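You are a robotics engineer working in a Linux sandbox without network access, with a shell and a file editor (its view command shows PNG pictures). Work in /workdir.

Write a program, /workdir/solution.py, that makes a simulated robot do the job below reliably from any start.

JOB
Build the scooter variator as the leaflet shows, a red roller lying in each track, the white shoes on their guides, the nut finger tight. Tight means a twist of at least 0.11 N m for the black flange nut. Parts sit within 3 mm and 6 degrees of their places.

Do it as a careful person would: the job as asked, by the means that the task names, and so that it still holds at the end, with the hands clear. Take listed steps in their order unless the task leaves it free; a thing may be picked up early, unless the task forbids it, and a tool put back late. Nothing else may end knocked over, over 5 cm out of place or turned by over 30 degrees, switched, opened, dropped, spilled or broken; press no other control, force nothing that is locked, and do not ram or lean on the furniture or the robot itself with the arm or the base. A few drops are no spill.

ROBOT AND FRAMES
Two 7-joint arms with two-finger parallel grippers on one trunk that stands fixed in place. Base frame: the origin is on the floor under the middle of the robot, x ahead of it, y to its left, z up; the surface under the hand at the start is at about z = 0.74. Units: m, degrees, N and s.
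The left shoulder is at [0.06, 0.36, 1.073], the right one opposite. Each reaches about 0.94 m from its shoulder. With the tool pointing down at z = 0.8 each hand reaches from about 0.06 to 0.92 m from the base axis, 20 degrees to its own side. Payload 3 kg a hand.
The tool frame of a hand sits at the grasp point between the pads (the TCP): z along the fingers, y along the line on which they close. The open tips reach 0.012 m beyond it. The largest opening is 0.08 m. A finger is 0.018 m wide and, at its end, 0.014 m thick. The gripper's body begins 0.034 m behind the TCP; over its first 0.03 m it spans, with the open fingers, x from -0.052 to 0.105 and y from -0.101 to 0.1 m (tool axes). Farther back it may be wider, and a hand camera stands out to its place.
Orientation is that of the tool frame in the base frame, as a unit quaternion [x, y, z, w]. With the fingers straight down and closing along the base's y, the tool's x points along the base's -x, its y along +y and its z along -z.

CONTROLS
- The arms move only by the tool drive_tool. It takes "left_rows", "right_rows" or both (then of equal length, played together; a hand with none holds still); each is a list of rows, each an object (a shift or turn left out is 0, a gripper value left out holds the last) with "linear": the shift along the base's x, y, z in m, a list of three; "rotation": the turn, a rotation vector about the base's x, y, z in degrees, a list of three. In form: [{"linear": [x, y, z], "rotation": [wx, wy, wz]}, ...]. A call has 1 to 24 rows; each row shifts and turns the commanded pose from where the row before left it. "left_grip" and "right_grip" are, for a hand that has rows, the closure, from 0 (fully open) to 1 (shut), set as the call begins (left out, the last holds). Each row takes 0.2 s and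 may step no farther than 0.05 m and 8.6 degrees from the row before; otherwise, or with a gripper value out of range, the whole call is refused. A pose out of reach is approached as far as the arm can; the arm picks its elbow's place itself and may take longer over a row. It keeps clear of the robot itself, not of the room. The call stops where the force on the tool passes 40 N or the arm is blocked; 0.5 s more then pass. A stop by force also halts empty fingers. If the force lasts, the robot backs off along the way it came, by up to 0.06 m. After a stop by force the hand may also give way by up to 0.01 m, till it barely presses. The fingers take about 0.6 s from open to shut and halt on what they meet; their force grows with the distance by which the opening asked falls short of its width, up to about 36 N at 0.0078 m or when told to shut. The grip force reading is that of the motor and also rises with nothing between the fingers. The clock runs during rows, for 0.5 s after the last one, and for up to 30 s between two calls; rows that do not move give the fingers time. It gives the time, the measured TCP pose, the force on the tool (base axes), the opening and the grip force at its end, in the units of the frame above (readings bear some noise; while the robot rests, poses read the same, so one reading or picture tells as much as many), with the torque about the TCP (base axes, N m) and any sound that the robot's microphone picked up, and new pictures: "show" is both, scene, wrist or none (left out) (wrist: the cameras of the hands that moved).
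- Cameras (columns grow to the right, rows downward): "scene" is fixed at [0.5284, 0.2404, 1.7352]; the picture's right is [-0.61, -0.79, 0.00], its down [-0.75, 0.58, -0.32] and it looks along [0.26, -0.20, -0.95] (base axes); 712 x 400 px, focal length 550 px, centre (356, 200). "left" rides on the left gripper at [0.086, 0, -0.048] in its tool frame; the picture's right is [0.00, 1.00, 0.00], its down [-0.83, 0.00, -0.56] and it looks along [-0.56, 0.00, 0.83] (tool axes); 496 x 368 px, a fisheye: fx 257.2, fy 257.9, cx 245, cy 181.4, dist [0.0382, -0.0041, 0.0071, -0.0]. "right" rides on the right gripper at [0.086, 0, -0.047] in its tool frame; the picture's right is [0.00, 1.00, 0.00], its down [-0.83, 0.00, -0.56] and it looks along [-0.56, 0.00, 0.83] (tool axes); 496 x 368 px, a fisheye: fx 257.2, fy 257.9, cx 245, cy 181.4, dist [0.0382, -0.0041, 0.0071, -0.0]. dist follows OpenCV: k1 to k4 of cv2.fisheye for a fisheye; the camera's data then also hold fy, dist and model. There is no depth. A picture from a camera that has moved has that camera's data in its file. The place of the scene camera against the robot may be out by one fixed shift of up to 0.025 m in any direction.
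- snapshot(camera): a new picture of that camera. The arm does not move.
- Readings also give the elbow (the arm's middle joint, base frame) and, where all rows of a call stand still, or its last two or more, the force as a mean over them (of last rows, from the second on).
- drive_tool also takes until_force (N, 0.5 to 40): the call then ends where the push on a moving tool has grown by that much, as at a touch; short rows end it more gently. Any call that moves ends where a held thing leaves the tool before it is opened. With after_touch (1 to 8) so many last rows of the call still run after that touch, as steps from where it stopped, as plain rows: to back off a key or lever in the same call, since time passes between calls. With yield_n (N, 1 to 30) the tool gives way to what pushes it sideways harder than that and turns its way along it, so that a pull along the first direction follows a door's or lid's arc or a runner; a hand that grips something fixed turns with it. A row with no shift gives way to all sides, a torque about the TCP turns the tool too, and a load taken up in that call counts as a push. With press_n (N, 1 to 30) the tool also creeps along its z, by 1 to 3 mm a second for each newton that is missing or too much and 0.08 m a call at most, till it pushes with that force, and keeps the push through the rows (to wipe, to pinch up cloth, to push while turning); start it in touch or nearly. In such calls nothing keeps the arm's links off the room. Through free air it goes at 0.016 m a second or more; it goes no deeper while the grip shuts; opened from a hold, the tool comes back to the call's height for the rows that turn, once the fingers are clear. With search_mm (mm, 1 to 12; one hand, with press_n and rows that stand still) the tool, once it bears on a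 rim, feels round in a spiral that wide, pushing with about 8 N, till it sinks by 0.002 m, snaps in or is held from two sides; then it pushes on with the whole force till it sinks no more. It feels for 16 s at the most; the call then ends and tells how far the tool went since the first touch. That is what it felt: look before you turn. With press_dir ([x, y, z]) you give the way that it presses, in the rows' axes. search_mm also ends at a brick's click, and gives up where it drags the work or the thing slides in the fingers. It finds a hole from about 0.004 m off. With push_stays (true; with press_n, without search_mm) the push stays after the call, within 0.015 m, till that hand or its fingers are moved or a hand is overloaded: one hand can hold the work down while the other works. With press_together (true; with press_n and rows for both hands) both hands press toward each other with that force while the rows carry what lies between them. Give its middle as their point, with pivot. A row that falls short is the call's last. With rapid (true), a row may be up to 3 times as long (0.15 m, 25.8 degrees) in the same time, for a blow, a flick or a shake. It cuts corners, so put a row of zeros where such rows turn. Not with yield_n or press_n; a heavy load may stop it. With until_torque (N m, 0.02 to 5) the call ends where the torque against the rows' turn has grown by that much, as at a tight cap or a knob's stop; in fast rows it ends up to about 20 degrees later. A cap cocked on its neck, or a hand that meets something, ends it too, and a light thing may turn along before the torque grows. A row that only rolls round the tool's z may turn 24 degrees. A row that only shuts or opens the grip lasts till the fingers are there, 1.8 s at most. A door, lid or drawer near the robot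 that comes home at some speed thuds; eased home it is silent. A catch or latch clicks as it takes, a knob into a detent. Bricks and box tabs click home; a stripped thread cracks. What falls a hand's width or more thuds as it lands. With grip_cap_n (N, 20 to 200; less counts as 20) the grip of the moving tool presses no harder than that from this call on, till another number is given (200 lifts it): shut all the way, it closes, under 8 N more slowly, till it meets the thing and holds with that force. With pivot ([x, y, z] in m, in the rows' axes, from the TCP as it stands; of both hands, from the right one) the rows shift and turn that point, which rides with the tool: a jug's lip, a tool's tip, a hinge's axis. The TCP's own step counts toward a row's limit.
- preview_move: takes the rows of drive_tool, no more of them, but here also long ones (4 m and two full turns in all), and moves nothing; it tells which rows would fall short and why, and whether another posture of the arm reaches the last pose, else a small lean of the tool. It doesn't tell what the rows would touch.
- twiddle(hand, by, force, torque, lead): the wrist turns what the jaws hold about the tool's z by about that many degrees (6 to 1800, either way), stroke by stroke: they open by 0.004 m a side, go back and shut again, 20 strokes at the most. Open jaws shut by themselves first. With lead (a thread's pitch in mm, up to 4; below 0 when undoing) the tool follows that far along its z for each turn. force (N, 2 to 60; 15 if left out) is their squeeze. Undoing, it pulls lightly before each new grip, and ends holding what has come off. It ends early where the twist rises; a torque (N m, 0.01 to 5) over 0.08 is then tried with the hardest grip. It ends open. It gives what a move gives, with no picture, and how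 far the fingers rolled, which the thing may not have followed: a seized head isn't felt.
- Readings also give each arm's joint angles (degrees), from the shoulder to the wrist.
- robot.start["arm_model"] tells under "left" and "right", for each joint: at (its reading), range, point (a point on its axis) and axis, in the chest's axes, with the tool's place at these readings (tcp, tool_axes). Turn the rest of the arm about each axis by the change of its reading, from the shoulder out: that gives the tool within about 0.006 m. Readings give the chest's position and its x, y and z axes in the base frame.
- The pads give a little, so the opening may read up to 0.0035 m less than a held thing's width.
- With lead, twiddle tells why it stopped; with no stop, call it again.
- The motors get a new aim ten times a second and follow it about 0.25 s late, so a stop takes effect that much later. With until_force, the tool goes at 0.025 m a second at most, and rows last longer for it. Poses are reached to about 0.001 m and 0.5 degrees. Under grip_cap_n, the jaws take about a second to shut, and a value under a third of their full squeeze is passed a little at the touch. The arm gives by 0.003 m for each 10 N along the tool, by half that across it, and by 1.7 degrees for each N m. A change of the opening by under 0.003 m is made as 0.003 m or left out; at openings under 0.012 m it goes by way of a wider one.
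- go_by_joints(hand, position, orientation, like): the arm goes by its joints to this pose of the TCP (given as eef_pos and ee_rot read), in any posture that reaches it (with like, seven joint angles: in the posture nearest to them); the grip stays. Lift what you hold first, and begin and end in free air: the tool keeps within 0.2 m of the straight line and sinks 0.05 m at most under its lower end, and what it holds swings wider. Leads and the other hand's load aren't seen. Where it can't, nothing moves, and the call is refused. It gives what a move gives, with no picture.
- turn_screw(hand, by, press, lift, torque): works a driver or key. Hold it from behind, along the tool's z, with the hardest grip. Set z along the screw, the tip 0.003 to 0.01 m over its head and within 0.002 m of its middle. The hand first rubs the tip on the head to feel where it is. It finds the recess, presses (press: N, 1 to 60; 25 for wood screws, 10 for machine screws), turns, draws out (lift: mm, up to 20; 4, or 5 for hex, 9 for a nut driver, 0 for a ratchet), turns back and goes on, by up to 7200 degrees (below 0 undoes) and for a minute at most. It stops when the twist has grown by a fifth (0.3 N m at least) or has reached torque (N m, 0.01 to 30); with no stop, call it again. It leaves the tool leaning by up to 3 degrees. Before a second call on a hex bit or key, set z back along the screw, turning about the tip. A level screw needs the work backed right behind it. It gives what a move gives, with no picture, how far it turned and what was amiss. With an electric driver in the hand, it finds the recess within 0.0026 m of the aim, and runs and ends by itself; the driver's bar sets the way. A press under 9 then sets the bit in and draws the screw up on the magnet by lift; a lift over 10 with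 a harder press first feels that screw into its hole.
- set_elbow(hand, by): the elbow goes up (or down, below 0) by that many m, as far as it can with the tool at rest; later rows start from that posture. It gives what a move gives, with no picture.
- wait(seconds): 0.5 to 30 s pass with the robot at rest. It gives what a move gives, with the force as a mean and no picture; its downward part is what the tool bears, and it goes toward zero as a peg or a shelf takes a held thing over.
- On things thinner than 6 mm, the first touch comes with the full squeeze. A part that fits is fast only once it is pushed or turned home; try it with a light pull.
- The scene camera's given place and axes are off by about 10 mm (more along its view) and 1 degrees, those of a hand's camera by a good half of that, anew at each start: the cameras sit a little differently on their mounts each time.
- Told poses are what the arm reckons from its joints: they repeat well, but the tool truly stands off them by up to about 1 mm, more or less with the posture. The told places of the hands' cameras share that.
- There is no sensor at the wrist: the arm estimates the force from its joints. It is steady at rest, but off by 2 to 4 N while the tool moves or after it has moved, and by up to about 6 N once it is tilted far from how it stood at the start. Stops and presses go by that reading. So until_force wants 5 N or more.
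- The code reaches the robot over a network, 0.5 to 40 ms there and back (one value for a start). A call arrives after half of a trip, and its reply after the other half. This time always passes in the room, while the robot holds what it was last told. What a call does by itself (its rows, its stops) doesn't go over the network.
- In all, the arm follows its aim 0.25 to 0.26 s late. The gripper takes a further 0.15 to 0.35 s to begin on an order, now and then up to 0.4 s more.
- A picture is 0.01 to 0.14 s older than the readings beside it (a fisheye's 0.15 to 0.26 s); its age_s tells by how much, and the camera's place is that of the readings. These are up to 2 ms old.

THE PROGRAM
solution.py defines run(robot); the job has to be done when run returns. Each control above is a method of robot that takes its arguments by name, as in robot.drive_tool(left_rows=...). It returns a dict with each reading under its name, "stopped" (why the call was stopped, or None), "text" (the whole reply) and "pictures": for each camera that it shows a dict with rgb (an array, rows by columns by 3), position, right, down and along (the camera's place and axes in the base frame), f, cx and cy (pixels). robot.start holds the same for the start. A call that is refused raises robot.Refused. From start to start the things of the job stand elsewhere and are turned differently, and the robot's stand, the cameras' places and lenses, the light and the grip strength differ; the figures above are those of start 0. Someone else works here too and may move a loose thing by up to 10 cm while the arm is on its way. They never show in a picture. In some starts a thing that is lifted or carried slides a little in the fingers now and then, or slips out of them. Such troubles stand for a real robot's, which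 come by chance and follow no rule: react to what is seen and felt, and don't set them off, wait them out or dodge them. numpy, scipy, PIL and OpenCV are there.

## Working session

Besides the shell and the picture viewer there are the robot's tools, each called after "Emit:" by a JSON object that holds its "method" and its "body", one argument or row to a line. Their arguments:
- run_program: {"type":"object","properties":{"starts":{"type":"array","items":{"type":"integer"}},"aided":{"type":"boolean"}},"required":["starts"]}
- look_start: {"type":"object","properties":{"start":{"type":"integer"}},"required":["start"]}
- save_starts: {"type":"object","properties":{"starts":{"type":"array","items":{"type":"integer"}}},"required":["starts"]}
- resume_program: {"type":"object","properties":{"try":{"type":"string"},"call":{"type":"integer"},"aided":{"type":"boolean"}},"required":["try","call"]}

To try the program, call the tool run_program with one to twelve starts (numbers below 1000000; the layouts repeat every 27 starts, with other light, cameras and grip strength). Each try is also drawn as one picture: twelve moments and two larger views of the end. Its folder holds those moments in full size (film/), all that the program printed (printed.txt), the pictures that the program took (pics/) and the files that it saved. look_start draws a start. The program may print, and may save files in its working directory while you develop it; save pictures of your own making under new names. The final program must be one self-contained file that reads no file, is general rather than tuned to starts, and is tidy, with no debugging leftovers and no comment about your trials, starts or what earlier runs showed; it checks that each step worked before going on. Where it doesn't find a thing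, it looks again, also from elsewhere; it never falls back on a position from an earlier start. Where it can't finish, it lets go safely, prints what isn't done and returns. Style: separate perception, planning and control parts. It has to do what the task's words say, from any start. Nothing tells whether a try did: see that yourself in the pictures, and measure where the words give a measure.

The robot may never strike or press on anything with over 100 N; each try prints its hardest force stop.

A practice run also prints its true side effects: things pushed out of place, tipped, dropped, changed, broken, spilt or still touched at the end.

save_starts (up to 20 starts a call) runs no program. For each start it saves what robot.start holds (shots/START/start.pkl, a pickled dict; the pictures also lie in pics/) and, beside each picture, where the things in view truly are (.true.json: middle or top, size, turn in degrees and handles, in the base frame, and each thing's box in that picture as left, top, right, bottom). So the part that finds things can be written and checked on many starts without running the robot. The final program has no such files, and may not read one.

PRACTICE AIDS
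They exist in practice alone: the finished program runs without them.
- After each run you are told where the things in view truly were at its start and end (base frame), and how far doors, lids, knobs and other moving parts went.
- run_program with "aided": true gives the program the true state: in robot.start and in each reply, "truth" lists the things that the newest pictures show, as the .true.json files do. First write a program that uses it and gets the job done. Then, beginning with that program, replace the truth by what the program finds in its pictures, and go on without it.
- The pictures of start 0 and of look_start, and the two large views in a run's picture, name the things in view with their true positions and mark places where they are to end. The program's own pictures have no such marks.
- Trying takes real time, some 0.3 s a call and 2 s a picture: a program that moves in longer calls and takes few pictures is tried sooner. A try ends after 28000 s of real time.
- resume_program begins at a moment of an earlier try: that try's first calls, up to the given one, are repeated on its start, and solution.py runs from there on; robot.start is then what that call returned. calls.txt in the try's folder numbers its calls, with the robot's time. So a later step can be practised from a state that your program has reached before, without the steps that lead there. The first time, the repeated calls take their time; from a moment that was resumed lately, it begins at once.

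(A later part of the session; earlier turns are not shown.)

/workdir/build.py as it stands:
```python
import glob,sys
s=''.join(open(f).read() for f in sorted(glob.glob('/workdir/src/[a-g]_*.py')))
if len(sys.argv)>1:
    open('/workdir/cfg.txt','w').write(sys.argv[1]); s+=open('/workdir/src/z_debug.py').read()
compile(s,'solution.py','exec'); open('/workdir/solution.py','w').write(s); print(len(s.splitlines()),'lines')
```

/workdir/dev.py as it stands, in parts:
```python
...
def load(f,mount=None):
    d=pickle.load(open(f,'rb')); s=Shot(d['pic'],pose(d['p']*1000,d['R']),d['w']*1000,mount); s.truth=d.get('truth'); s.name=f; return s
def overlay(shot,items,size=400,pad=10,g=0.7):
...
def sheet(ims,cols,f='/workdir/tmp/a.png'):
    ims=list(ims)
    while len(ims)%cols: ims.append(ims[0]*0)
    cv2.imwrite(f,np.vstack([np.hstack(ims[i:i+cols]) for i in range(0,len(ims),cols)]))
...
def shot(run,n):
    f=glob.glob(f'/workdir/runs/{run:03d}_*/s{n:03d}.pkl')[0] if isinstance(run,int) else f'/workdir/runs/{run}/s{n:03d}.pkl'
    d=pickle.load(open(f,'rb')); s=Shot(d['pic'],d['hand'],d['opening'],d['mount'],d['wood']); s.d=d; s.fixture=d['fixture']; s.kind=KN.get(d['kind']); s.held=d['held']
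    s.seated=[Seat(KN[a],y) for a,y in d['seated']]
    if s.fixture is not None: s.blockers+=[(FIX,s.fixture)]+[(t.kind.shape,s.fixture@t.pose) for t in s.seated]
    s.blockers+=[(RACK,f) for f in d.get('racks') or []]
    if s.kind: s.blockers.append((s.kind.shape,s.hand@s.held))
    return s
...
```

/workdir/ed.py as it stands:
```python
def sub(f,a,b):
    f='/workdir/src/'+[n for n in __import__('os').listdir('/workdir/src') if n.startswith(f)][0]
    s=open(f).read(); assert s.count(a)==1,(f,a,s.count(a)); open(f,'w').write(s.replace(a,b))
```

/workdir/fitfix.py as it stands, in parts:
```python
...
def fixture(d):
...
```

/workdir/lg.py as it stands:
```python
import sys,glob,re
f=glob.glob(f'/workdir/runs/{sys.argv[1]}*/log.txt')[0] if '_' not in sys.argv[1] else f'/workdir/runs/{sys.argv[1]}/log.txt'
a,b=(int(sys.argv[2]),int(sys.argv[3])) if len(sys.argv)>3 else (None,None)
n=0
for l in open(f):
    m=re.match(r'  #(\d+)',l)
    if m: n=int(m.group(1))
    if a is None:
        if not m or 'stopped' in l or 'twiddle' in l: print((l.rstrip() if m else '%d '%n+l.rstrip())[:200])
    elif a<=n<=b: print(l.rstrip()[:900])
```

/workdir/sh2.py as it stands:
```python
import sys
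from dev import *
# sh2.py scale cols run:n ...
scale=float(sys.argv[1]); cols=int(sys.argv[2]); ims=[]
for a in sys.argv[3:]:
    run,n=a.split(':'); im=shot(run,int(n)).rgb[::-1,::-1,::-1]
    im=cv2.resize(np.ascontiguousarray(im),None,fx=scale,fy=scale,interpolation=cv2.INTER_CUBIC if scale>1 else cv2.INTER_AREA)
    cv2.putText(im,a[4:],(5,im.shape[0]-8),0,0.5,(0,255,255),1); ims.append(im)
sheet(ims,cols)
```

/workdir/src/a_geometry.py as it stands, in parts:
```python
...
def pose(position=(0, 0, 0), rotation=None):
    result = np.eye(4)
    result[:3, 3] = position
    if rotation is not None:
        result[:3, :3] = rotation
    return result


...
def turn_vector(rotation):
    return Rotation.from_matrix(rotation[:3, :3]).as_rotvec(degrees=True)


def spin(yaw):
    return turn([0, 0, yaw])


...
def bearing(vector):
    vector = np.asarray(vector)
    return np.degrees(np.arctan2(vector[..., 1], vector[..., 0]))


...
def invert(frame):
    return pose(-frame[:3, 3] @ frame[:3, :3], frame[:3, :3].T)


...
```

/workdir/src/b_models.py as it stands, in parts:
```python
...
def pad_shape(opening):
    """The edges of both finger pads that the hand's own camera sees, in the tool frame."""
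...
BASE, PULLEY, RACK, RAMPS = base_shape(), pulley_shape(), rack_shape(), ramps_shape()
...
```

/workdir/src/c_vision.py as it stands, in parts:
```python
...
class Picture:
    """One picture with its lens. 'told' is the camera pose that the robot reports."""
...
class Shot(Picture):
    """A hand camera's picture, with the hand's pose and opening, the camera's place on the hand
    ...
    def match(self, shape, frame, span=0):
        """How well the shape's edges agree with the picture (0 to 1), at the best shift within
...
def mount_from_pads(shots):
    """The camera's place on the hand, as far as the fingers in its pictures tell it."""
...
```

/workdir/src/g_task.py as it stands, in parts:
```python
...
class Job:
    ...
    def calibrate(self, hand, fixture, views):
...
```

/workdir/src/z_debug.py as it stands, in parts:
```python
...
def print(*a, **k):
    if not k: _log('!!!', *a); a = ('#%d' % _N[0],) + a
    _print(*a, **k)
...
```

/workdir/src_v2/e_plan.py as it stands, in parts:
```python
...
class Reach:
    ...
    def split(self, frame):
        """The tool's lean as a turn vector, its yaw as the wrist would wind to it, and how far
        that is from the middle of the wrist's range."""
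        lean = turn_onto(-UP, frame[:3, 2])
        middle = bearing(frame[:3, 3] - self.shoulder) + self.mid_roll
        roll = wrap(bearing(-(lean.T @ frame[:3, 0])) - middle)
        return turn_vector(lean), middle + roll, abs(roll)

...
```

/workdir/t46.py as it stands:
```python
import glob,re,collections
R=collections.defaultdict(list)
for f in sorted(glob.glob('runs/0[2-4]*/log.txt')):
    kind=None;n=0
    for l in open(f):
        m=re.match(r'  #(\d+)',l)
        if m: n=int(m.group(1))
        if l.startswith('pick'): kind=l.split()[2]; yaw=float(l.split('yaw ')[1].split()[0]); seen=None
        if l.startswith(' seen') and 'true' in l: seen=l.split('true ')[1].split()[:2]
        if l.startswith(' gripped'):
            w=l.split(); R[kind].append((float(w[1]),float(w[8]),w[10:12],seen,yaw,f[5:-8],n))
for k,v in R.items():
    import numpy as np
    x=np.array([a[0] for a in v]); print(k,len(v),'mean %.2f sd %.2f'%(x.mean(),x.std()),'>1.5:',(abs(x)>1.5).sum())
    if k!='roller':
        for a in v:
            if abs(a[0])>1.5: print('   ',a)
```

```bash
cd /workdir; cat > t50.py <<'E'
from dev import *
import re,sys
for run in ('040_start57','040_start58','040_start56','033_start34'):
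  D={'l':[],'r':[]}
  for l in open(f'runs/{run}/log.txt'):
    m=re.match(r'  #(\d+) (.)',l)
    if m and 'show=wrist' in l:
        n=int(m.group(1)); p=np.array([float(v) for v in l.split('|')[1].split()[:3]]); s=shot(run,n); D[m.group(2)].append(np.r_[s.hand[:3,3]-p,(s.hand[:3,3]-p)@s.hand[:3,:3]])
  for h in 'lr':
    d=np.array(D[h]); print(run,h,'base',d[:,:3].mean(0),d[:,:3].std(0),'tool',d[:,3:].mean(0),d[:,3:].std(0))
for f in sorted(glob.glob('shots/*/start.pkl'))[:4]:
    st=pickle.load(open(f,'rb')); print(f,st['left_eef_pos'],st['left_ee_rot'],st['pictures']['left']['position'])
    P=pose(1000*np.array(st['left_eef_pos']),Rotation.from_quat(st['left_ee_rot']).as_matrix()); print((invert(P)@Picture(st['pictures']['left']).told)[:3,3])
E
python t50.py
```

```text
040_start57 l base [1.12 0.66 0.37] [0.8  0.62 0.36] tool [1.47 0.28 0.05] [0.63 0.5  0.29]
040_start57 r base [-0.31  0.13 -0.25] [0.31 0.36 0.16] tool [-0.2  -0.09 -0.03] [0.56 0.19 0.18]
040_start58 l base [-0.69  0.83 -0.24] [0.39 0.45 0.15] tool [ 0.14 -0.93  0.27] [0.5  0.59 0.22]
040_start58 r base [-0.15 -0.1  -0.28] [0.37 0.33 0.25] tool [-0.29  0.01  0.08] [0.49 0.22 0.21]
040_start56 l base [-0.03 -0.95  0.05] [0.47 0.56 0.19] tool [-0.8   0.59 -0.14] [0.47 0.46 0.2 ]
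040_start56 r base [ 0.15 -0.02 -0.25] [0.21 0.19 0.2 ] tool [-0.15 -0.13  0.2 ] [0.27 0.18 0.17]
033_start34 l base [0.46 0.85 0.03] [0.51 0.52 0.24] tool [ 0.92 -0.3   0.1 ] [0.49 0.54 0.22]
033_start34 r base [-0.1   0.21 -0.28] [0.28 0.28 0.23] tool [-0.22 -0.19  0.18] [0.37 0.22 0.21]
shots/0/start.pkl [0.5448, 0.2991, 1.0883] [0.001, 1.0, 0.0, 0.0] [0.46 0.3  1.14]
[ 86.    -0.47 -47.9 ]
shots/1/start.pkl [0.5454, 0.2379, 1.088] [-0.002, 1.0, 0.001, 0.002] [0.46 0.24 1.14]
[ 86.21   0.24 -47.75]
shots/10/start.pkl [0.4479, 0.3143, 1.0583] [0.0, 1.0, 0.0, -0.001] [0.36 0.31 1.11]
[ 86.5   -0.1  -47.73]
shots/11/start.pkl [0.5456, 0.3682, 1.0845] [-0.001, 1.0, 0.0, 0.001] [0.46 0.37 1.13]
[ 86.31  -0.23 -47.87]
```

```bash
cd /workdir; cat > t50.py <<'E'
from dev import *
import re,sys
for run in ('040_start57','040_start58','040_start56','040_start55','033_start34','033_start37'):
  F=[];Dd=[]
  for l in open(f'runs/{run}/log.txt'):
    m=re.match(r'  #(\d+) (.)',l)
    if m and 'show=wrist' in l:
        n=int(m.group(1)); p=np.array([float(v) for v in l.split('|')[1].split()[:3]]); last=(n,p)
    if l.startswith(' fixture'):
        s=shot(run,last[0]); F.append([float(v) for v in l.split()[1:4]]); Dd.append(s.hand[:3,3]-last[1])
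  F=np.array(F);Dd=np.array(Dd); c=s.fixture[:3,3]-(785,60,740)
  print(run,len(F),'camera pose: mean',F.mean(0)+c,'sd',F.std(0),'| eef: mean',(F-Dd).mean(0)+c,'sd',(F-Dd).std(0))
E
python t50.py; python - <<'E'
import pickle
d=pickle.load(open('/workdir/runs/040_start57/s323.pkl','rb'))['pic']
print({k:v for k,v in d.items() if k!='rgb'})
E
```

```text
040_start57 59 camera pose: mean [0.72 0.16 0.21] sd [0.38 0.34 0.22] | eef: mean [-0.11 -0.65 -0.09] sd [0.46 0.32 0.18]
040_start58 86 camera pose: mean [-0.39  1.27  0.3 ] sd [0.34 0.44 0.16] | eef: mean [0.4  0.49 0.57] sd [0.17 0.17 0.17]
040_start56 70 camera pose: mean [ 0.07 -0.93  0.52] sd [0.32 0.43 0.15] | eef: mean [-0.02 -0.09  0.49] sd [0.17 0.29 0.12]
040_start55 59 camera pose: mean [-0.49  0.92  0.51] sd [0.41 0.49 0.15] | eef: mean [0.18 0.31 0.43] sd [0.15 0.18 0.14]
033_start34 62 camera pose: mean [-0.18  0.2   0.12] sd [0.28 0.49 0.21] | eef: mean [-0.53 -0.64  0.06] sd [0.29 0.35 0.14]
033_start37 58 camera pose: mean [-0.1  -0.67  0.24] sd [0.43 0.5  0.2 ] | eef: mean [-0.1  -0.01  0.5 ] sd [0.18 0.34 0.24]
{'position': array([ 0.7055, -0.1599,  0.8289]), 'right': array([ 0.0067, -1.    , -0.0042]), 'down': array([-0.9248, -0.0078,  0.3805]), 'along': array([-0.3806,  0.0013, -0.9248]), 'f': 257.2, 'cx': 245.0, 'cy': 181.4, 'fy': 257.9, 'dist': array([ 0.0382, -0.0041,  0.0071, -0.    ]), 'model': 'fisheye', 'age_s': 0.194}
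```

```bash
cd /workdir; cat > t51.py <<'E'
from dev import *
import os
for r in sorted(glob.glob('runs/00*')+glob.glob('runs/01[0-2]*')):
    fs=sorted(glob.glob(r+'/*.pkl')); M=[]
    for f in fs:
        d=pickle.load(open(f,'rb'))
        if isinstance(d,dict) and 'R' in d and 'pic' in d:
            P=pose(d['p']*1000,d['R']); M.append((os.path.basename(f),P,invert(P)@Picture(d['pic']).told))
    if len(M)>5:
        print(r,len(M))
        for n,P,m in M[:9]: print('  ',n,P[:3,3].round(),'yaw %4.0f'%bearing(P[:3,0]),m[:3,3],turn_vector(m@invert(M[0][2])))
        if int(r[5:8])>3: break
E
python t51.py | head -50
```

```text
runs/003_start0 19
   leaf0.pkl [ 854.  200. 1021.] yaw  180 [ 86.31  -0.64 -47.78] [0. 0. 0.]
   leaf1.pkl [ 910.  248. 1017.] yaw -180 [ 86.11  -0.3  -47.65] [-0.03  0.13  0.11]
   leaf2.pkl [ 910.  248. 1017.] yaw -180 [ 86.11  -0.13 -47.65] [0.08 0.13 0.09]
   leaf3.pkl [ 910.  246. 1016.] yaw -180 [ 86.08  -0.6  -47.74] [-0.03  0.09  0.12]
   leaf4.pkl [917. 295. 937.] yaw -180 [ 85.87  -0.82 -47.91] [-0.11  0.08  0.07]
   leaf5.pkl [916. 284. 934.] yaw  180 [ 86.05  -0.63 -47.84] [0.   0.1  0.06]
   leaf6.pkl [914. 272. 932.] yaw  180 [ 86.12  -0.43 -48.3 ] [0.02 0.   0.07]
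   nut0.pkl [ 843. -180.  797.] yaw -180 [ 85.69   0.08 -46.76] [-0.04  0.02  0.11]
   plate0.pkl [ 842. -176.  797.] yaw -180 [ 85.49   0.29 -46.86] [-0.13  0.1   0.1 ]
runs/004_start0 33
   L0.pkl [775.  61. 859.] yaw  -90 [ 86.1    0.38 -47.64] [0. 0. 0.]
   L1.pkl [776.  62. 860.] yaw -135 [ 86.44  -0.17 -47.7 ] [ 0.01 -0.05  0.01]
   L10.pkl [741.  71. 920.] yaw   90 [ 85.34  -0.52 -47.96] [0.   0.1  0.04]
   L11.pkl [780.  20. 860.] yaw   90 [ 85.16  -0.62 -47.75] [0.   0.1  0.03]
   L12.pkl [759.  60. 860.] yaw -180 [ 86.17  -0.7  -47.71] [-0.04  0.04  0.02]
   L13.pkl [740.  60. 840.] yaw -180 [ 85.96  -0.23 -48.09] [0.05 0.11 0.08]
   L14.pkl [760.  60. 910.] yaw  180 [ 86.31  -0.52 -47.85] [ 0.03  0.15 -0.02]
   L15.pkl [760.  60. 910.] yaw  180 [ 86.31  -0.52 -47.85] [ 0.03  0.15 -0.01]
   L16.pkl [760.  60. 910.] yaw  180 [ 86.31  -0.52 -47.85] [ 0.03  0.15 -0.01]
```

```bash
cd /workdir; cp -r src src_v8; python - <<'E'
from ed import sub
sub('f','''        self.told_mount = invert(self.pose) @ Picture(robot.start["pictures"][side]).told
''','')
sub('f','''        data = self.reply["pictures"][self.side]
        return Shot(data, Picture(data).told @ invert(self.told_mount), self.opening, self.mount, self.wood)''','''        return Shot(self.reply["pictures"][self.side], self.pose, self.opening, self.mount, self.wood)''')
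sub('z','(h.told_mount, h.mount, h.wood)','(None, h.mount, h.wood)')
sub('z','h.told_mount, h.mount, h.wood = v','_, h.mount, h.wood = v')
sub('z',"""        robot.start = dict(robot.start); robot.start['pictures'] = {s: robot._r.snapshot(camera=s)['pictures'][s] for s in ('left', 'right')}; _N[0] += 2
""","")
E
python build.py "{'attempts':4}"
```

```text
2421 lines
```

Emit:
{"method": "run_program", "body": {
  "starts": [59,60,61,62],
  "aided": true
}}

```text
start 59: the program ran to its end; ended at 920 s after 375 calls; force stops 0; side effects: none; picture: runs/043_start59/film.png
truly, at the start (base frame, m): pulley sleeve middle [0.693, -0.102, 0.761], turned -64.0 degrees; ramp plate middle [0.854, -0.076, 0.747], turned -82.0 degrees; red roller weight middle [0.755, 0.38, 0.757], turned -90.0 degrees; red roller weight middle [0.755, 0.33, 0.757], turned -90.0 degrees; red roller weight middle [0.755, 0.28, 0.757], turned -90.0 degrees; red roller weight middle [0.855, 0.38, 0.757], turned -90.0 degrees; red roller weight middle [0.855, 0.33, 0.757], turned -90.0 degrees; red roller weight middle [0.855, 0.28, 0.757], turned -90.0 degrees; white guide shoe middle [0.624, -0.149, 0.749], turned -34.0 degrees; white guide shoe middle [0.716, -0.169, 0.749], turned 36.0 degrees; white guide shoe middle [0.781, -0.238, 0.749], turned 27.0 degrees; black flange nut middle [0.831, -0.276, 0.746], turned -92.0 degrees
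truly, at the end (base frame, m): ramp plate middle [0.785, 0.06, 0.801], turned 29.0 degrees; white guide shoe middle [0.825, 0.059, 0.799], turned 0.0 degrees; white guide shoe middle [0.765, 0.026, 0.799], turned -121.0 degrees; white guide shoe middle [0.766, 0.094, 0.799], turned 120.0 degrees; black flange nut middle [0.785, 0.06, 0.815], turned 1.0 degrees; black damper rubber middle [0.685, -0.492, 0.754], turned -90.0 degrees; black damper rubber middle [0.685, -0.577, 0.754], turned -90.0 degrees; black damper rubber middle [0.81, -0.492, 0.754], turned -90.0 degrees; black damper rubber middle [0.81, -0.577, 0.754], turned -90.0 degrees
#374 The variator is built and its nut is tight.

start 60: the program ran to its end; ended at 881 s after 379 calls; force stops 0; side effects: none; picture: runs/043_start60/film.png
truly, at the start (base frame, m): pulley sleeve middle [0.702, -0.082, 0.761], turned -79.0 degrees; ramp plate middle [0.852, -0.157, 0.747], turned -79.0 degrees; red roller weight middle [0.755, 0.38, 0.757], turned -90.0 degrees; red roller weight middle [0.755, 0.33, 0.757], turned -90.0 degrees; red roller weight middle [0.755, 0.28, 0.757], turned -90.0 degrees; red roller weight middle [0.855, 0.38, 0.757], turned -90.0 degrees; red roller weight middle [0.855, 0.33, 0.757], turned -90.0 degrees; red roller weight middle [0.849, 0.28, 0.757], turned -90.0 degrees; white guide shoe middle [0.63, -0.117, 0.749], turned -34.0 degrees; white guide shoe middle [0.794, -0.247, 0.749], turned -22.0 degrees; white guide shoe middle [0.707, -0.269, 0.749], turned -17.0 degrees; black flange nut middle [0.878, -0.264, 0.746], turned -64.0 degrees
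truly, at the end (base frame, m): ramp plate middle [0.785, 0.06, 0.801], turned 29.0 degrees; red roller weight middle [0.762, 0.048, 0.778], turned 30.0 degrees; white guide shoe middle [0.825, 0.06, 0.799], turned -1.0 degrees; white guide shoe middle [0.766, 0.095, 0.799], turned 120.0 degrees; white guide shoe middle [0.765, 0.026, 0.799], turned -120.0 degrees; black flange nut middle [0.785, 0.06, 0.815], turned 118.0 degrees; black damper rubber middle [0.685, -0.492, 0.754], turned -90.0 degrees; black damper rubber middle [0.685, -0.577, 0.754], turned -90.0 degrees; black damper rubber middle [0.81, -0.492, 0.754], turned -90.0 degrees; black damper rubber middle [0.81, -0.577, 0.754], turned -90.0 degrees
#378 The variator is built and its nut is tight.

start 61: the program ran to its end; ended at 864 s after 384 calls; force stops 0; side effects: none; picture: runs/043_start61/film.png
truly, at the start (base frame, m): pulley sleeve middle [0.606, 0.015, 0.761], turned -70.0 degrees; ramp plate middle [0.836, -0.17, 0.747], turned -71.0 degrees; red roller weight middle [0.757, 0.38, 0.757], turned -90.0 degrees; red roller weight middle [0.75, 0.33, 0.757], turned -90.0 degrees; red roller weight middle [0.755, 0.28, 0.757], turned -90.0 degrees; red roller weight middle [0.855, 0.38, 0.757], turned -90.0 degrees; red roller weight middle [0.855, 0.33, 0.757], turned -90.0 degrees; red roller weight middle [0.855, 0.28, 0.757], turned -90.0 degrees; white guide shoe middle [0.679, -0.2, 0.749], turned -19.0 degrees; white guide shoe middle [0.68, -0.135, 0.749], turned 13.0 degrees; white guide shoe middle [0.863, -0.302, 0.749], turned 31.0 degrees; black flange nut middle [0.8, -0.29, 0.746], turned -96.0 degrees; black damper rubber middle [0.685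, -0.492, 0.754], turned -90.0 degrees
truly, at the end (base frame, m): ramp plate middle [0.785, 0.06, 0.801], turned 29.0 degrees; white guide shoe middle [0.766, 0.094, 0.799], turned 119.0 degrees; white guide shoe middle [0.825, 0.06, 0.799], turned 0.0 degrees; white guide shoe middle [0.765, 0.026, 0.799], turned -120.0 degrees; black flange nut middle [0.785, 0.06, 0.815], turned 58.0 degrees; black damper rubber middle [0.685, -0.492, 0.754], turned -90.0 degrees; black damper rubber middle [0.685, -0.577, 0.754], turned -90.0 degrees; black damper rubber middle [0.81, -0.492, 0.754], turned -90.0 degrees; black damper rubber middle [0.81, -0.577, 0.754], turned -90.0 degrees
#383 The variator is built and its nut is tight.

start 62: the program ran to its end; ended at 892 s after 380 calls; force stops 0; side effects: none; picture: runs/043_start62/film.png
truly, at the start (base frame, m): pulley sleeve middle [0.762, -0.104, 0.761], turned -114.0 degrees; ramp plate middle [0.854, -0.09, 0.747], turned -72.0 degrees; red roller weight middle [0.755, 0.38, 0.757], turned -90.0 degrees; red roller weight middle [0.757, 0.33, 0.757], turned -90.0 degrees; red roller weight middle [0.755, 0.28, 0.757], turned -90.0 degrees; red roller weight middle [0.855, 0.38, 0.757], turned -90.0 degrees; red roller weight middle [0.855, 0.33, 0.757], turned -90.0 degrees; red roller weight middle [0.855, 0.28, 0.757], turned -90.0 degrees; white guide shoe middle [0.755, -0.145, 0.749], turned 3.0 degrees; white guide shoe middle [0.677, -0.125, 0.749], turned -27.0 degrees; white guide shoe middle [0.684, -0.183, 0.749], turned 22.0 degrees; black flange nut middle [0.873, -0.266, 0.746], turned -65.0 degrees; black damper rubber middle [0.685, -0.492, 0.754], turned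 -90.0 degrees
truly, at the end (base frame, m): ramp plate middle [0.785, 0.06, 0.801], turned 30.0 degrees; red roller weight middle [0.762, 0.047, 0.778], turned 30.0 degrees; white guide shoe middle [0.765, 0.026, 0.799], turned -120.0 degrees; white guide shoe middle [0.825, 0.06, 0.799], turned 0.0 degrees; white guide shoe middle [0.766, 0.095, 0.799], turned 120.0 degrees; black flange nut middle [0.785, 0.06, 0.815], turned 62.0 degrees; black damper rubber middle [0.685, -0.492, 0.754], turned -90.0 degrees; black damper rubber middle [0.685, -0.577, 0.754], turned -90.0 degrees; black damper rubber middle [0.81, -0.492, 0.754], turned -90.0 degrees; black damper rubber middle [0.81, -0.577, 0.754], turned -90.0 degrees
#378 The variator is built and its nut is tight.
```

```bash
cd /workdir; sed -i "s#runs/0\[2-4\]\*/log.txt#runs/043*/log.txt#" t46.py; python t46.py; for r in 59 60 61 62; do echo $r searches $(grep -c search_mm runs/043_start$r/log.txt) $(grep 'evidence' runs/043_start$r/log.txt | awk '{print $NF}' | tr '\n' ' '); done; grep -c search_mm runs/040*/log.txt runs/033*/log.txt; python - <<'E'
import glob,numpy as np
for f in sorted(glob.glob('/workdir/runs/043*/log.txt')):
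    F=np.array([[float(v) for v in l.split()[1:4]] for l in open(f) if l.startswith(' fixture')]); print(F.mean(0).round(2),F.std(0).round(2))
E
```

```text
sleeve 4 mean -0.45 sd 0.22 >1.5: 0
roller 24 mean -0.18 sd 0.73 >1.5: 1
ramp 4 mean -0.28 sd 0.19 >1.5: 0
shoe 12 mean -0.15 sd 0.29 >1.5: 0
nut 4 mean -0.12 sd 0.24 >1.5: 0
59 searches 0 0.59 0.76 0.95 0.98 0.99 0.99 0.00 0.89 0.00 0.80 0.87 0.85 0.78 0.82 0.90 0.80 0.74 0.83 0.64 0.85 0.92 0.83 0.78 0.84 0.80 0.77
60 searches 1 0.61 0.78 0.98 0.98 0.97 0.99 0.00 0.90 0.97 0.83 0.94 0.75 0.78 0.90 0.80 0.75 0.82 0.67 0.81 0.89 0.83 0.73 0.86 0.80 0.76
61 searches 0 0.60 0.68 0.98 0.95 1.00 0.99 0.00 0.82 0.00 0.78 0.89 0.88 0.77 0.82 0.82 0.77 0.75 0.79 0.60 0.71 0.88 0.80 0.79 0.84 0.76 0.74
62 searches 0 0.59 0.75 0.99 0.99 0.99 0.99 0.00 0.77 0.00 0.88 0.88 0.78 0.84 0.83 0.77 0.88 0.72 0.83 0.69 0.83 0.87 0.80 0.78 0.76 0.80 0.77
runs/040_start55/log.txt:0
runs/040_start56/log.txt:1
runs/040_start57/log.txt:2
runs/040_start58/log.txt:0
runs/033_start34/log.txt:2
runs/033_start35/log.txt:1
runs/033_start36/log.txt:0
runs/033_start37/log.txt:0
[-0.    0.04  0.05] [0.19 0.18 0.16]
[-0.11 -0.07  0.04] [0.22 0.2  0.13]
[-0.03  0.08  0.06] [0.18 0.22 0.18]
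[-0.15  0.08  0.04] [0.19 0.26 0.15]
```

```bash
cd /workdir; cp -r src src_v9; python build.py "{'attempts':10,'drops':{'sle':1,'rol':2,'ram':1,'sho':2,'nut':1},'p':0.6,'late':0.5,'seed':5}"
```

```text
2421 lines
```

Emit:
{"method": "run_program", "body": {
  "starts": [63,64,65,66],
  "aided": true
}}

```text
start 63: the program ran to its end; ended at 3234 s after 1259 calls; force stops 0; side effects: none; picture: runs/044_start63/film.png
truly, at the start (base frame, m): pulley sleeve middle [0.662, -0.08, 0.761], turned -66.0 degrees; ramp plate middle [0.838, -0.074, 0.747], turned -93.0 degrees; red roller weight middle [0.755, 0.38, 0.757], turned -90.0 degrees; red roller weight middle [0.749, 0.306, 0.757], turned -90.0 degrees; red roller weight middle [0.755, 0.28, 0.757], turned -90.0 degrees; red roller weight middle [0.853, 0.358, 0.757], turned -90.0 degrees; red roller weight middle [0.855, 0.33, 0.757], turned -90.0 degrees; red roller weight middle [0.855, 0.28, 0.757], turned -90.0 degrees; white guide shoe middle [0.891, -0.186, 0.749], turned -5.0 degrees; white guide shoe middle [0.649, -0.201, 0.749], turned 13.0 degrees; white guide shoe middle [0.77, -0.168, 0.749], turned -23.0 degrees; black flange nut middle [0.812, -0.278, 0.746], turned -117.0 degrees; black damper rubber middle [0.685, -0.492, 0.754], turned -90.0 degrees
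truly, at the end (base frame, m): ramp plate middle [0.785, 0.06, 0.801], turned -91.0 degrees; red roller weight middle [0.762, 0.047, 0.778], turned -150.0 degrees; white guide shoe middle [0.825, 0.06, 0.799], turned 0.0 degrees; white guide shoe middle [0.765, 0.026, 0.799], turned -120.0 degrees; white guide shoe middle [0.766, 0.095, 0.799], turned 120.0 degrees; black flange nut middle [0.785, 0.06, 0.815], turned 180.0 degrees; black damper rubber middle [0.685, -0.492, 0.754], turned -90.0 degrees; black damper rubber middle [0.685, -0.577, 0.754], turned -90.0 degrees; black damper rubber middle [0.81, -0.492, 0.754], turned -90.0 degrees; black damper rubber middle [0.81, -0.577, 0.754], turned -90.0 degrees
#52 Setback: the sleeve slipped out of the fingers.
#144 Setback: the roller slipped out of the fingers.
#167 Setback: the roller slipped out of the fingers.
#225 Setback: the roller doesn't go in.
#285 Setback: the roller doesn't go in.
#322 Setback: a roller doesn't sit right.
#390 Setback: the roller doesn't go in.
#448 Setback: the roller doesn't go in.
#507 Setback: the roller doesn't go in.
#564 Setback: the roller doesn't go in.
#619 Setback: the roller doesn't go in.
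#676 Setback: the roller doesn't go in.
#731 Setback: the roller doesn't go in.
#795 Setback: the roller doesn't go in.
#916 Setback: the ramp plate slipped out of the fingers.
#967 Setback: the shoe slipped out of the fingers.
#998 Setback: the shoe slipped out of the fingers.
#1174 Setback: the nut slipped out of the fingers.
#1258 The variator is built and its nut is tight.

start 64: the program ran to its end; ended at 1286 s after 605 calls; force stops 0; side effects: none; picture: runs/044_start64/film.png
truly, at the start (base frame, m): pulley sleeve middle [0.673, 0.036, 0.761], turned -57.0 degrees; ramp plate middle [0.898, -0.089, 0.747], turned -125.0 degrees; red roller weight middle [0.755, 0.38, 0.757], turned -90.0 degrees; red roller weight middle [0.765, 0.354, 0.757], turned -88.0 degrees; red roller weight middle [0.755, 0.28, 0.757], turned -90.0 degrees; red roller weight middle [0.858, 0.38, 0.757], turned -90.0 degrees; red roller weight middle [0.855, 0.33, 0.757], turned -90.0 degrees; red roller weight middle [0.855, 0.28, 0.757], turned -90.0 degrees; white guide shoe middle [0.657, -0.073, 0.749], turned -7.0 degrees; white guide shoe middle [0.662, -0.209, 0.749], turned 31.0 degrees; white guide shoe middle [0.673, -0.15, 0.749], turned -29.0 degrees; black flange nut middle [0.716, -0.18, 0.746], turned -107.0 degrees
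truly, at the end (base frame, m): ramp plate middle [0.785, 0.06, 0.801], turned -90.0 degrees; red roller weight middle [0.763, 0.073, 0.778], turned -30.0 degrees; red roller weight middle [0.785, 0.034, 0.778], turned -90.0 degrees; red roller weight middle [0.762, 0.048, 0.778], turned 30.0 degrees; white guide shoe middle [0.711, -0.073, 0.748], turned 140.0 degrees; white guide shoe middle [0.825, 0.06, 0.799], turned 0.0 degrees; white guide shoe middle [0.765, 0.094, 0.799], turned 121.0 degrees; black flange nut middle [0.716, -0.18, 0.746], turned -107.0 degrees; black damper rubber middle [0.685, -0.492, 0.754], turned -90.0 degrees; black damper rubber middle [0.685, -0.577, 0.754], turned -90.0 degrees; black damper rubber middle [0.81, -0.492, 0.754], turned -90.0 degrees; black damper rubber middle [0.81, -0.577, 0.754], turned -90.0 degrees
#54 Setback: the sleeve slipped out of the fingers.
#166 Setback: the roller slipped out of the fingers.
#185 Setback: the roller slipped out of the fingers.
#296 Setback: the ramp plate slipped out of the fingers.
#359 Setback: the shoe slipped out of the fingers.
#389 Setback: the shoe slipped out of the fingers.
#564 Setback: the right hand fell short of its aim.
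#568 Setback: the right hand fell short of its aim.
#572 Setback: the right hand fell short of its aim.
#576 Setback: the right hand fell short of its aim.
#580 Setback: the right hand fell short of its aim.
#584 Setback: the right hand fell short of its aim.
#588 Setback: the right hand fell short of its aim.
#592 Setback: the right hand fell short of its aim.
#596 Setback: the right hand fell short of its aim.
#600 Setback: the right hand fell short of its aim.
#604 Setback: the right hand fell short of its aim.
#604 Giving up, as the shoe step keeps going wrong. Not done: shoe (1 of 3 not in place), nut (1 of 1 not in place), tightening the nut.

start 65: the program ran to its end; ended at 1242 s after 562 calls; force stops 0; side effects: none; picture: runs/044_start65/film.png
truly, at the start (base frame, m): pulley sleeve middle [0.656, -0.046, 0.761], turned -60.0 degrees; ramp plate middle [0.831, -0.108, 0.747], turned -80.0 degrees; red roller weight middle [0.755, 0.38, 0.757], turned -90.0 degrees; red roller weight middle [0.747, 0.33, 0.757], turned -91.0 degrees; red roller weight middle [0.755, 0.28, 0.757], turned -90.0 degrees; red roller weight middle [0.855, 0.38, 0.757], turned -90.0 degrees; red roller weight middle [0.855, 0.33, 0.757], turned -90.0 degrees; red roller weight middle [0.855, 0.28, 0.757], turned -90.0 degrees; white guide shoe middle [0.746, -0.162, 0.749], turned 25.0 degrees; white guide shoe middle [0.823, -0.194, 0.749], turned 22.0 degrees; white guide shoe middle [0.689, -0.29, 0.749], turned 5.0 degrees; black flange nut middle [0.898, -0.203, 0.746], turned -91.0 degrees
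truly, at the end (base frame, m): ramp plate middle [0.785, 0.06, 0.801], turned 29.0 degrees; red roller weight middle [0.762, 0.047, 0.778], turned 30.0 degrees; white guide shoe middle [0.766, 0.095, 0.799], turned 120.0 degrees; white guide shoe middle [0.765, 0.026, 0.799], turned -121.0 degrees; white guide shoe middle [0.825, 0.06, 0.799], turned -1.0 degrees; black flange nut middle [0.785, 0.06, 0.815], turned 62.0 degrees; black damper rubber middle [0.685, -0.492, 0.754], turned -90.0 degrees; black damper rubber middle [0.685, -0.577, 0.754], turned -90.0 degrees; black damper rubber middle [0.81, -0.492, 0.754], turned -90.0 degrees; black damper rubber middle [0.81, -0.577, 0.754], turned -90.0 degrees
#52 Setback: the sleeve slipped out of the fingers.
#126 Setback: the roller slipped out of the fingers.
#145 Setback: the roller slipped out of the fingers.
#302 Setback: the ramp plate slipped out of the fingers.
#424 Setback: the shoe slipped out of the fingers.
#560 The variator is built and its nut is tight.

start 66: the program ran to its end; ended at 2141 s after 856 calls; force stops 0; side effects: none; picture: runs/044_start66/film.png
truly, at the start (base frame, m): pulley sleeve middle [0.703, -0.114, 0.761], turned -114.0 degrees; ramp plate middle [0.893, -0.172, 0.747], turned -75.0 degrees; red roller weight middle [0.755, 0.38, 0.757], turned -90.0 degrees; red roller weight middle [0.757, 0.33, 0.757], turned -90.0 degrees; red roller weight middle [0.755, 0.28, 0.757], turned -90.0 degrees; red roller weight middle [0.855, 0.38, 0.757], turned -90.0 degrees; red roller weight middle [0.855, 0.33, 0.757], turned -90.0 degrees; red roller weight middle [0.855, 0.28, 0.757], turned -90.0 degrees; white guide shoe middle [0.768, -0.071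, 0.749], turned 7.0 degrees; white guide shoe middle [0.705, -0.174, 0.749], turned 18.0 degrees; white guide shoe middle [0.845, -0.288, 0.749], turned -13.0 degrees; black flange nut middle [0.806, -0.177, 0.746], turned -85.0 degrees
truly, at the end (base frame, m): ramp plate middle [0.785, 0.06, 0.801], turned 149.0 degrees; white guide shoe middle [0.765, 0.026, 0.799], turned -121.0 degrees; white guide shoe middle [0.825, 0.06, 0.799], turned -1.0 degrees; white guide shoe middle [0.766, 0.095, 0.799], turned 120.0 degrees; black flange nut middle [0.785, 0.06, 0.815], turned 66.0 degrees; black damper rubber middle [0.685, -0.492, 0.754], turned -90.0 degrees; black damper rubber middle [0.685, -0.577, 0.754], turned -90.0 degrees; black damper rubber middle [0.81, -0.492, 0.754], turned -90.0 degrees; black damper rubber middle [0.81, -0.577, 0.754], turned -90.0 degrees
#21 Setback: the pulley can't be made out.
#76 Setback: the sleeve slipped out of the fingers.
#173 Setback: the roller slipped out of the fingers.
#212 Setback: the roller slipped out of the fingers.
#328 Setback: no roller is to be seen within reach.
#497 Setback: the shoe slipped out of the fingers.
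#533 Setback: the shoe slipped out of the fingers.
#736 Setback: the nut slipped out of the fingers.
#795 Setback: the nut slipped out of the fingers.
#855 The variator is built and its nut is tight.
```

```bash
cd /workdir; python lg.py 044_start66 1 45 | cut -c1-130; python sh2.py 0.7 5 044_start66:3 044_start66:5 044_start66:7 044_start66:9 044_start66:9 2>&1 | tail -1; ls runs/044_start66/s0[0-4]* | xargs -n1 basename | tr '\n' ' '
```

```text
  #1 l 5 | 500.0 420.0 1002.8 F -1.3 0.0 0.1 w80.0
  #2 r 11 ight_grip=0.0 | 747.6 24.9 879.2 F 1.2 0.3 -0.5 w80.0
  #3 r 1 show=wrist | 747.7 24.7 879.5 F 1.0 0.4 -0.5 w80.0
  #4 r 13 ight_grip=0.75 | 748.2 24.9 880.4 F 0.6 1.0 0.2 w20.3
  #5 r 1 show=wrist | 748.2 24.9 880.3 F 0.7 1.0 0.2 w20.3
  #6 r 9 ight_grip=0.4 | 757.8 35.0 869.4 F 1.0 0.5 0.6 w48.3
  #7 r 1 show=wrist | 757.8 35.0 869.5 F 1.2 0.5 0.5 w48.3
  #8 r 9 ight_grip=0.0 | 768.8 39.7 859.6 F 0.8 1.6 0.8 w80.0
  #9 r 1 show=wrist | 768.7 39.8 859.9 F 0.8 1.8 0.9 w80.0
  #10 r 24 | 577.0 -285.9 975.8 F 0.3 1.7 0.7 w80.0
  #11 r 10 | 499.2 -418.9 1003.1 F 0.1 0.6 0.1 w80.0
  #12 l 13 left_grip=0.0 | 776.3 60.9 859.8 F -0.1 0.9 0.6 w80.0
  #13 l 1 show=wrist | 776.4 61.2 860.1 F -0.2 1.0 0.7 w80.0
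  #14 l 13 left_grip=0.4 | 775.1 61.1 860.2 F -0.1 0.1 -0.5 w48.0
  #15 l 1 show=wrist | 775.1 61.1 860.3 F -0.1 0.1 -0.4 w48.0
  #16 l 13 left_grip=0.0 | 775.0 61.2 860.3 F -0.1 0.2 0.1 w80.0
  #17 l 1 show=wrist | 775.0 61.2 860.4 F -0.1 0.1 0.2 w80.0
  #18 l 13 left_grip=0.75 | 774.9 60.8 860.3 F 0.0 -0.1 0.1 w20.6
  #19 l 1 show=wrist | 774.9 60.8 860.3 F -0.5 0.6 -0.4 w20.6
  #20 l 6 left_grip=0.0 | 765.6 67.7 859.9 F 0.4 0.5 -0.5 w79.8
  #21 l 1 show=wrist | 765.7 67.7 859.9 F 0.4 0.6 -0.5 w79.8
!!! Setback: the pulley can't be made out.
  #22 l 24 | 562.8 336.4 980.3 F -0.1 1.1 -0.4 w79.8
  #23 l 8 | 498.0 421.8 1002.7 F -0.6 0.4 -0.4 w79.8
  #24 r 15 ight_grip=0.0 | 740.6 37.6 879.6 F 0.1 1.0 -0.7 w80.0
  #25 r 1 show=wrist | 740.7 37.2 879.5 F -0.2 1.0 -0.5 w80.0
  #26 r 13 ight_grip=0.75 | 741.9 37.0 880.2 F 1.1 1.7 0.1 w19.8
  #27 r 1 show=wrist | 741.9 37.2 880.4 F 0.9 1.7 -0.1 w19.8
  #28 r 9 ight_grip=0.4 | 752.2 46.8 869.3 F -0.7 1.4 1.2 w47.9
  #29 r 1 show=wrist | 752.2 46.8 869.4 F -0.7 1.3 1.0 w47.9
  #30 r 9 ight_grip=0.0 | 762.0 51.4 859.5 F 0.9 2.8 0.8 w79.8
  #31 r 1 show=wrist | 762.2 51.4 860.0 F 0.7 3.1 0.4 w79.8
  #32 r 24 | 575.2 -282.6 976.2 F 1.7 2.0 1.0 w79.8  j3=77
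  #33 r 10 | 498.4 -419.4 1003.0 F 0.6 1.2 -0.1 w79.8
  #34 l 13 left_grip=0.0 | 775.0 61.5 858.6 F -0.4 1.0 -0.5 w79.8
  #35 l 1 show=wrist | 775.7 62.1 859.2 F 0.0 1.2 0.6 w79.8
  #36 l 13 left_grip=0.4 | 775.7 61.9 860.8 F -0.3 0.5 0.7 w47.9
  #37 l 1 show=wrist | 775.7 61.8 860.9 F -0.3 0.6 0.7 w47.9
  #38 l 13 left_grip=0.0 | 775.8 62.1 860.1 F 0.9 0.6 0.0 w79.8
  #39 l 1 show=wrist | 775.8 62.1 860.2 F 1.0 0.6 0.1 w79.8
  #40 l 13 left_grip=0.75 | 775.6 61.8 860.3 F 0.9 0.2 -1.4 w19.5
  #41 l 1 show=wrist | 775.6 61.8 860.2 F 0.8 0.3 -1.3 w19.5
  #42 l 6 left_grip=0.0 | 765.6 67.8 859.1 F 0.1 0.0 -0.4 w80.0
  #43 l 1 show=wrist | 765.7 68.0 858.9 F 0.8 0.4 -1.2 w80.0
  #44 l 9 left_grip=0.0 | 739.7 320.7 910.3 F 0.6 -0.5 -1.2 w80.0
  #45 l 1 show=wrist | 739.6 320.6 910.4 F 0.7 -0.6 -1.6 w80.0
s003.pkl s005.pkl s007.pkl s009.pkl s013.pkl s015.pkl s017.pkl s019.pkl s021.pkl s025.pkl s027.pkl s029.pkl s031.pkl s035.pkl s037.pkl s039.pkl s041.pkl s043.pkl s045.pkl s047.pkl 
```

```bash
cd /workdir; cat > t52.py <<'E'
from dev import *
import sys
def raw(run,n):
    d=pickle.load(open(f'runs/{run}/s{n:03d}.pkl','rb')); return Shot(d['pic'],d['hand'],d['opening'])
run='044_start66'; ims=[]
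R=[raw(run,n) for n in (3,5,7,9)]
for yaw in range(0,90,2): pass
F=shot(run,45); print('final',F.fixture[:3,3],bearing(F.d['base'][:3,0]))
rough=pose((783,45,740),spin(bearing(F.d['base'][:3,0])))
m,base,pul,sc=calibrate(R,rough); print(m[:3,3],base[:3,3],bearing(base[:3,0]),sc)
for ns in ((13,15,17,19,21),(35,37,39,41,43)):
    L=[raw(run,n) for n in ns]
    mp=mount_from_pads(L); print('pads',mp[:3,3],turn_vector(mp@invert(L[0].mount)))
    L=[raw(run,n) for n in ns]
    m,b,p,sc=calibrate(L,base); print(m[:3,3],b[:3,3],bearing(b[:3,0]),bearing(p[:3,0]),sc)
    ims+=[overlay(s,[(PULLEY,p),(BASE,b),(pad_shape(s.opening),s.hand)],300) for s in L]
sheet(ims,5)
E
python t52.py
```

```text
final [785.07  60.39 739.97] 0.14643248258694877
[ 85.53  -4.97 -46.86] [785.49  59.64 739.83] 0.04307391441646725 0.8006269335746765
pads [ 75.88   4.66 -40.35] [-0.19 -0.23  0.13]
[ 75.93   3.73 -40.34] [785.55  60.58 739.87] 0.2688076271542072 0.28171448526872594 0.43400917649269105
pads [ 76.15   7.66 -40.7 ] [-0.11 -0.02  0.15]
[ 75.79   9.35 -40.7 ] [785.08  60.39 739.97] 0.14819666935992465 0.1349960828890471 0.8361645936965942
```

View /workdir/tmp/a.png

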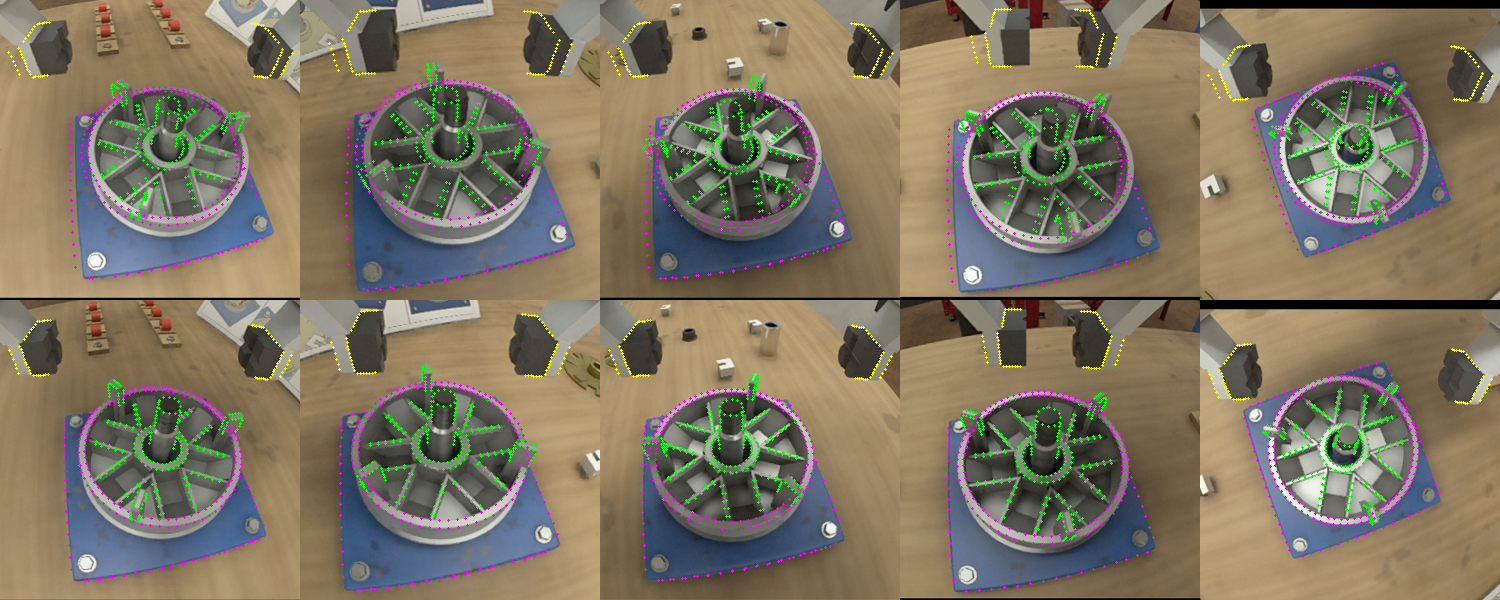

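```bash
cd /workdir; cat > t53.py <<'E'
from dev import *
import os
seen={}
for r in sorted(glob.glob('runs/0[1-4]*')):
    st=r.split('_')[1]
    if st in seen or not os.path.exists(r+'/s021.pkl'): continue
    fs=sorted(glob.glob(r+'/s0*.pkl')); out={}
    for f in fs:
        d=pickle.load(open(f,'rb'))
        if d.get('mount') is None or d.get('fixture') is None: continue
        key=tuple(d['mount'][:3,3].round(2))
        if key not in out:
            told=invert(d['hand'])@Picture(d['pic']).told; e=invert(told)@d['mount']; out[key]=np.r_[e[:3,3],turn_vector(e)]
        if len(out)==2: break
    if out: seen[st]=(r,list(out.values()))
A=np.array([v for _,vs in seen.values() for v in vs]); print(len(A),'sd',A.std(0),'max',abs(A).max(0)); print(np.sort(abs(A[:,2]))[-10:],np.sort(np.hypot(A[:,0],A[:,1]))[-10:])
pickle.dump([r for r,_ in seen.values()],open('tmp/calruns.pkl','wb'))
E
python t53.py
```

```text
76 sd [3.8  3.8  6.57 0.36 0.36 0.35] max [ 9.6  11.79 18.45  1.01  0.88  0.98]
[ 9.63 10.31 11.48 11.81 11.99 14.07 14.87 15.57 16.55 18.45] [ 7.61  7.61  7.93  8.12  8.37  8.74  8.87  9.71 11.18 13.08]
```

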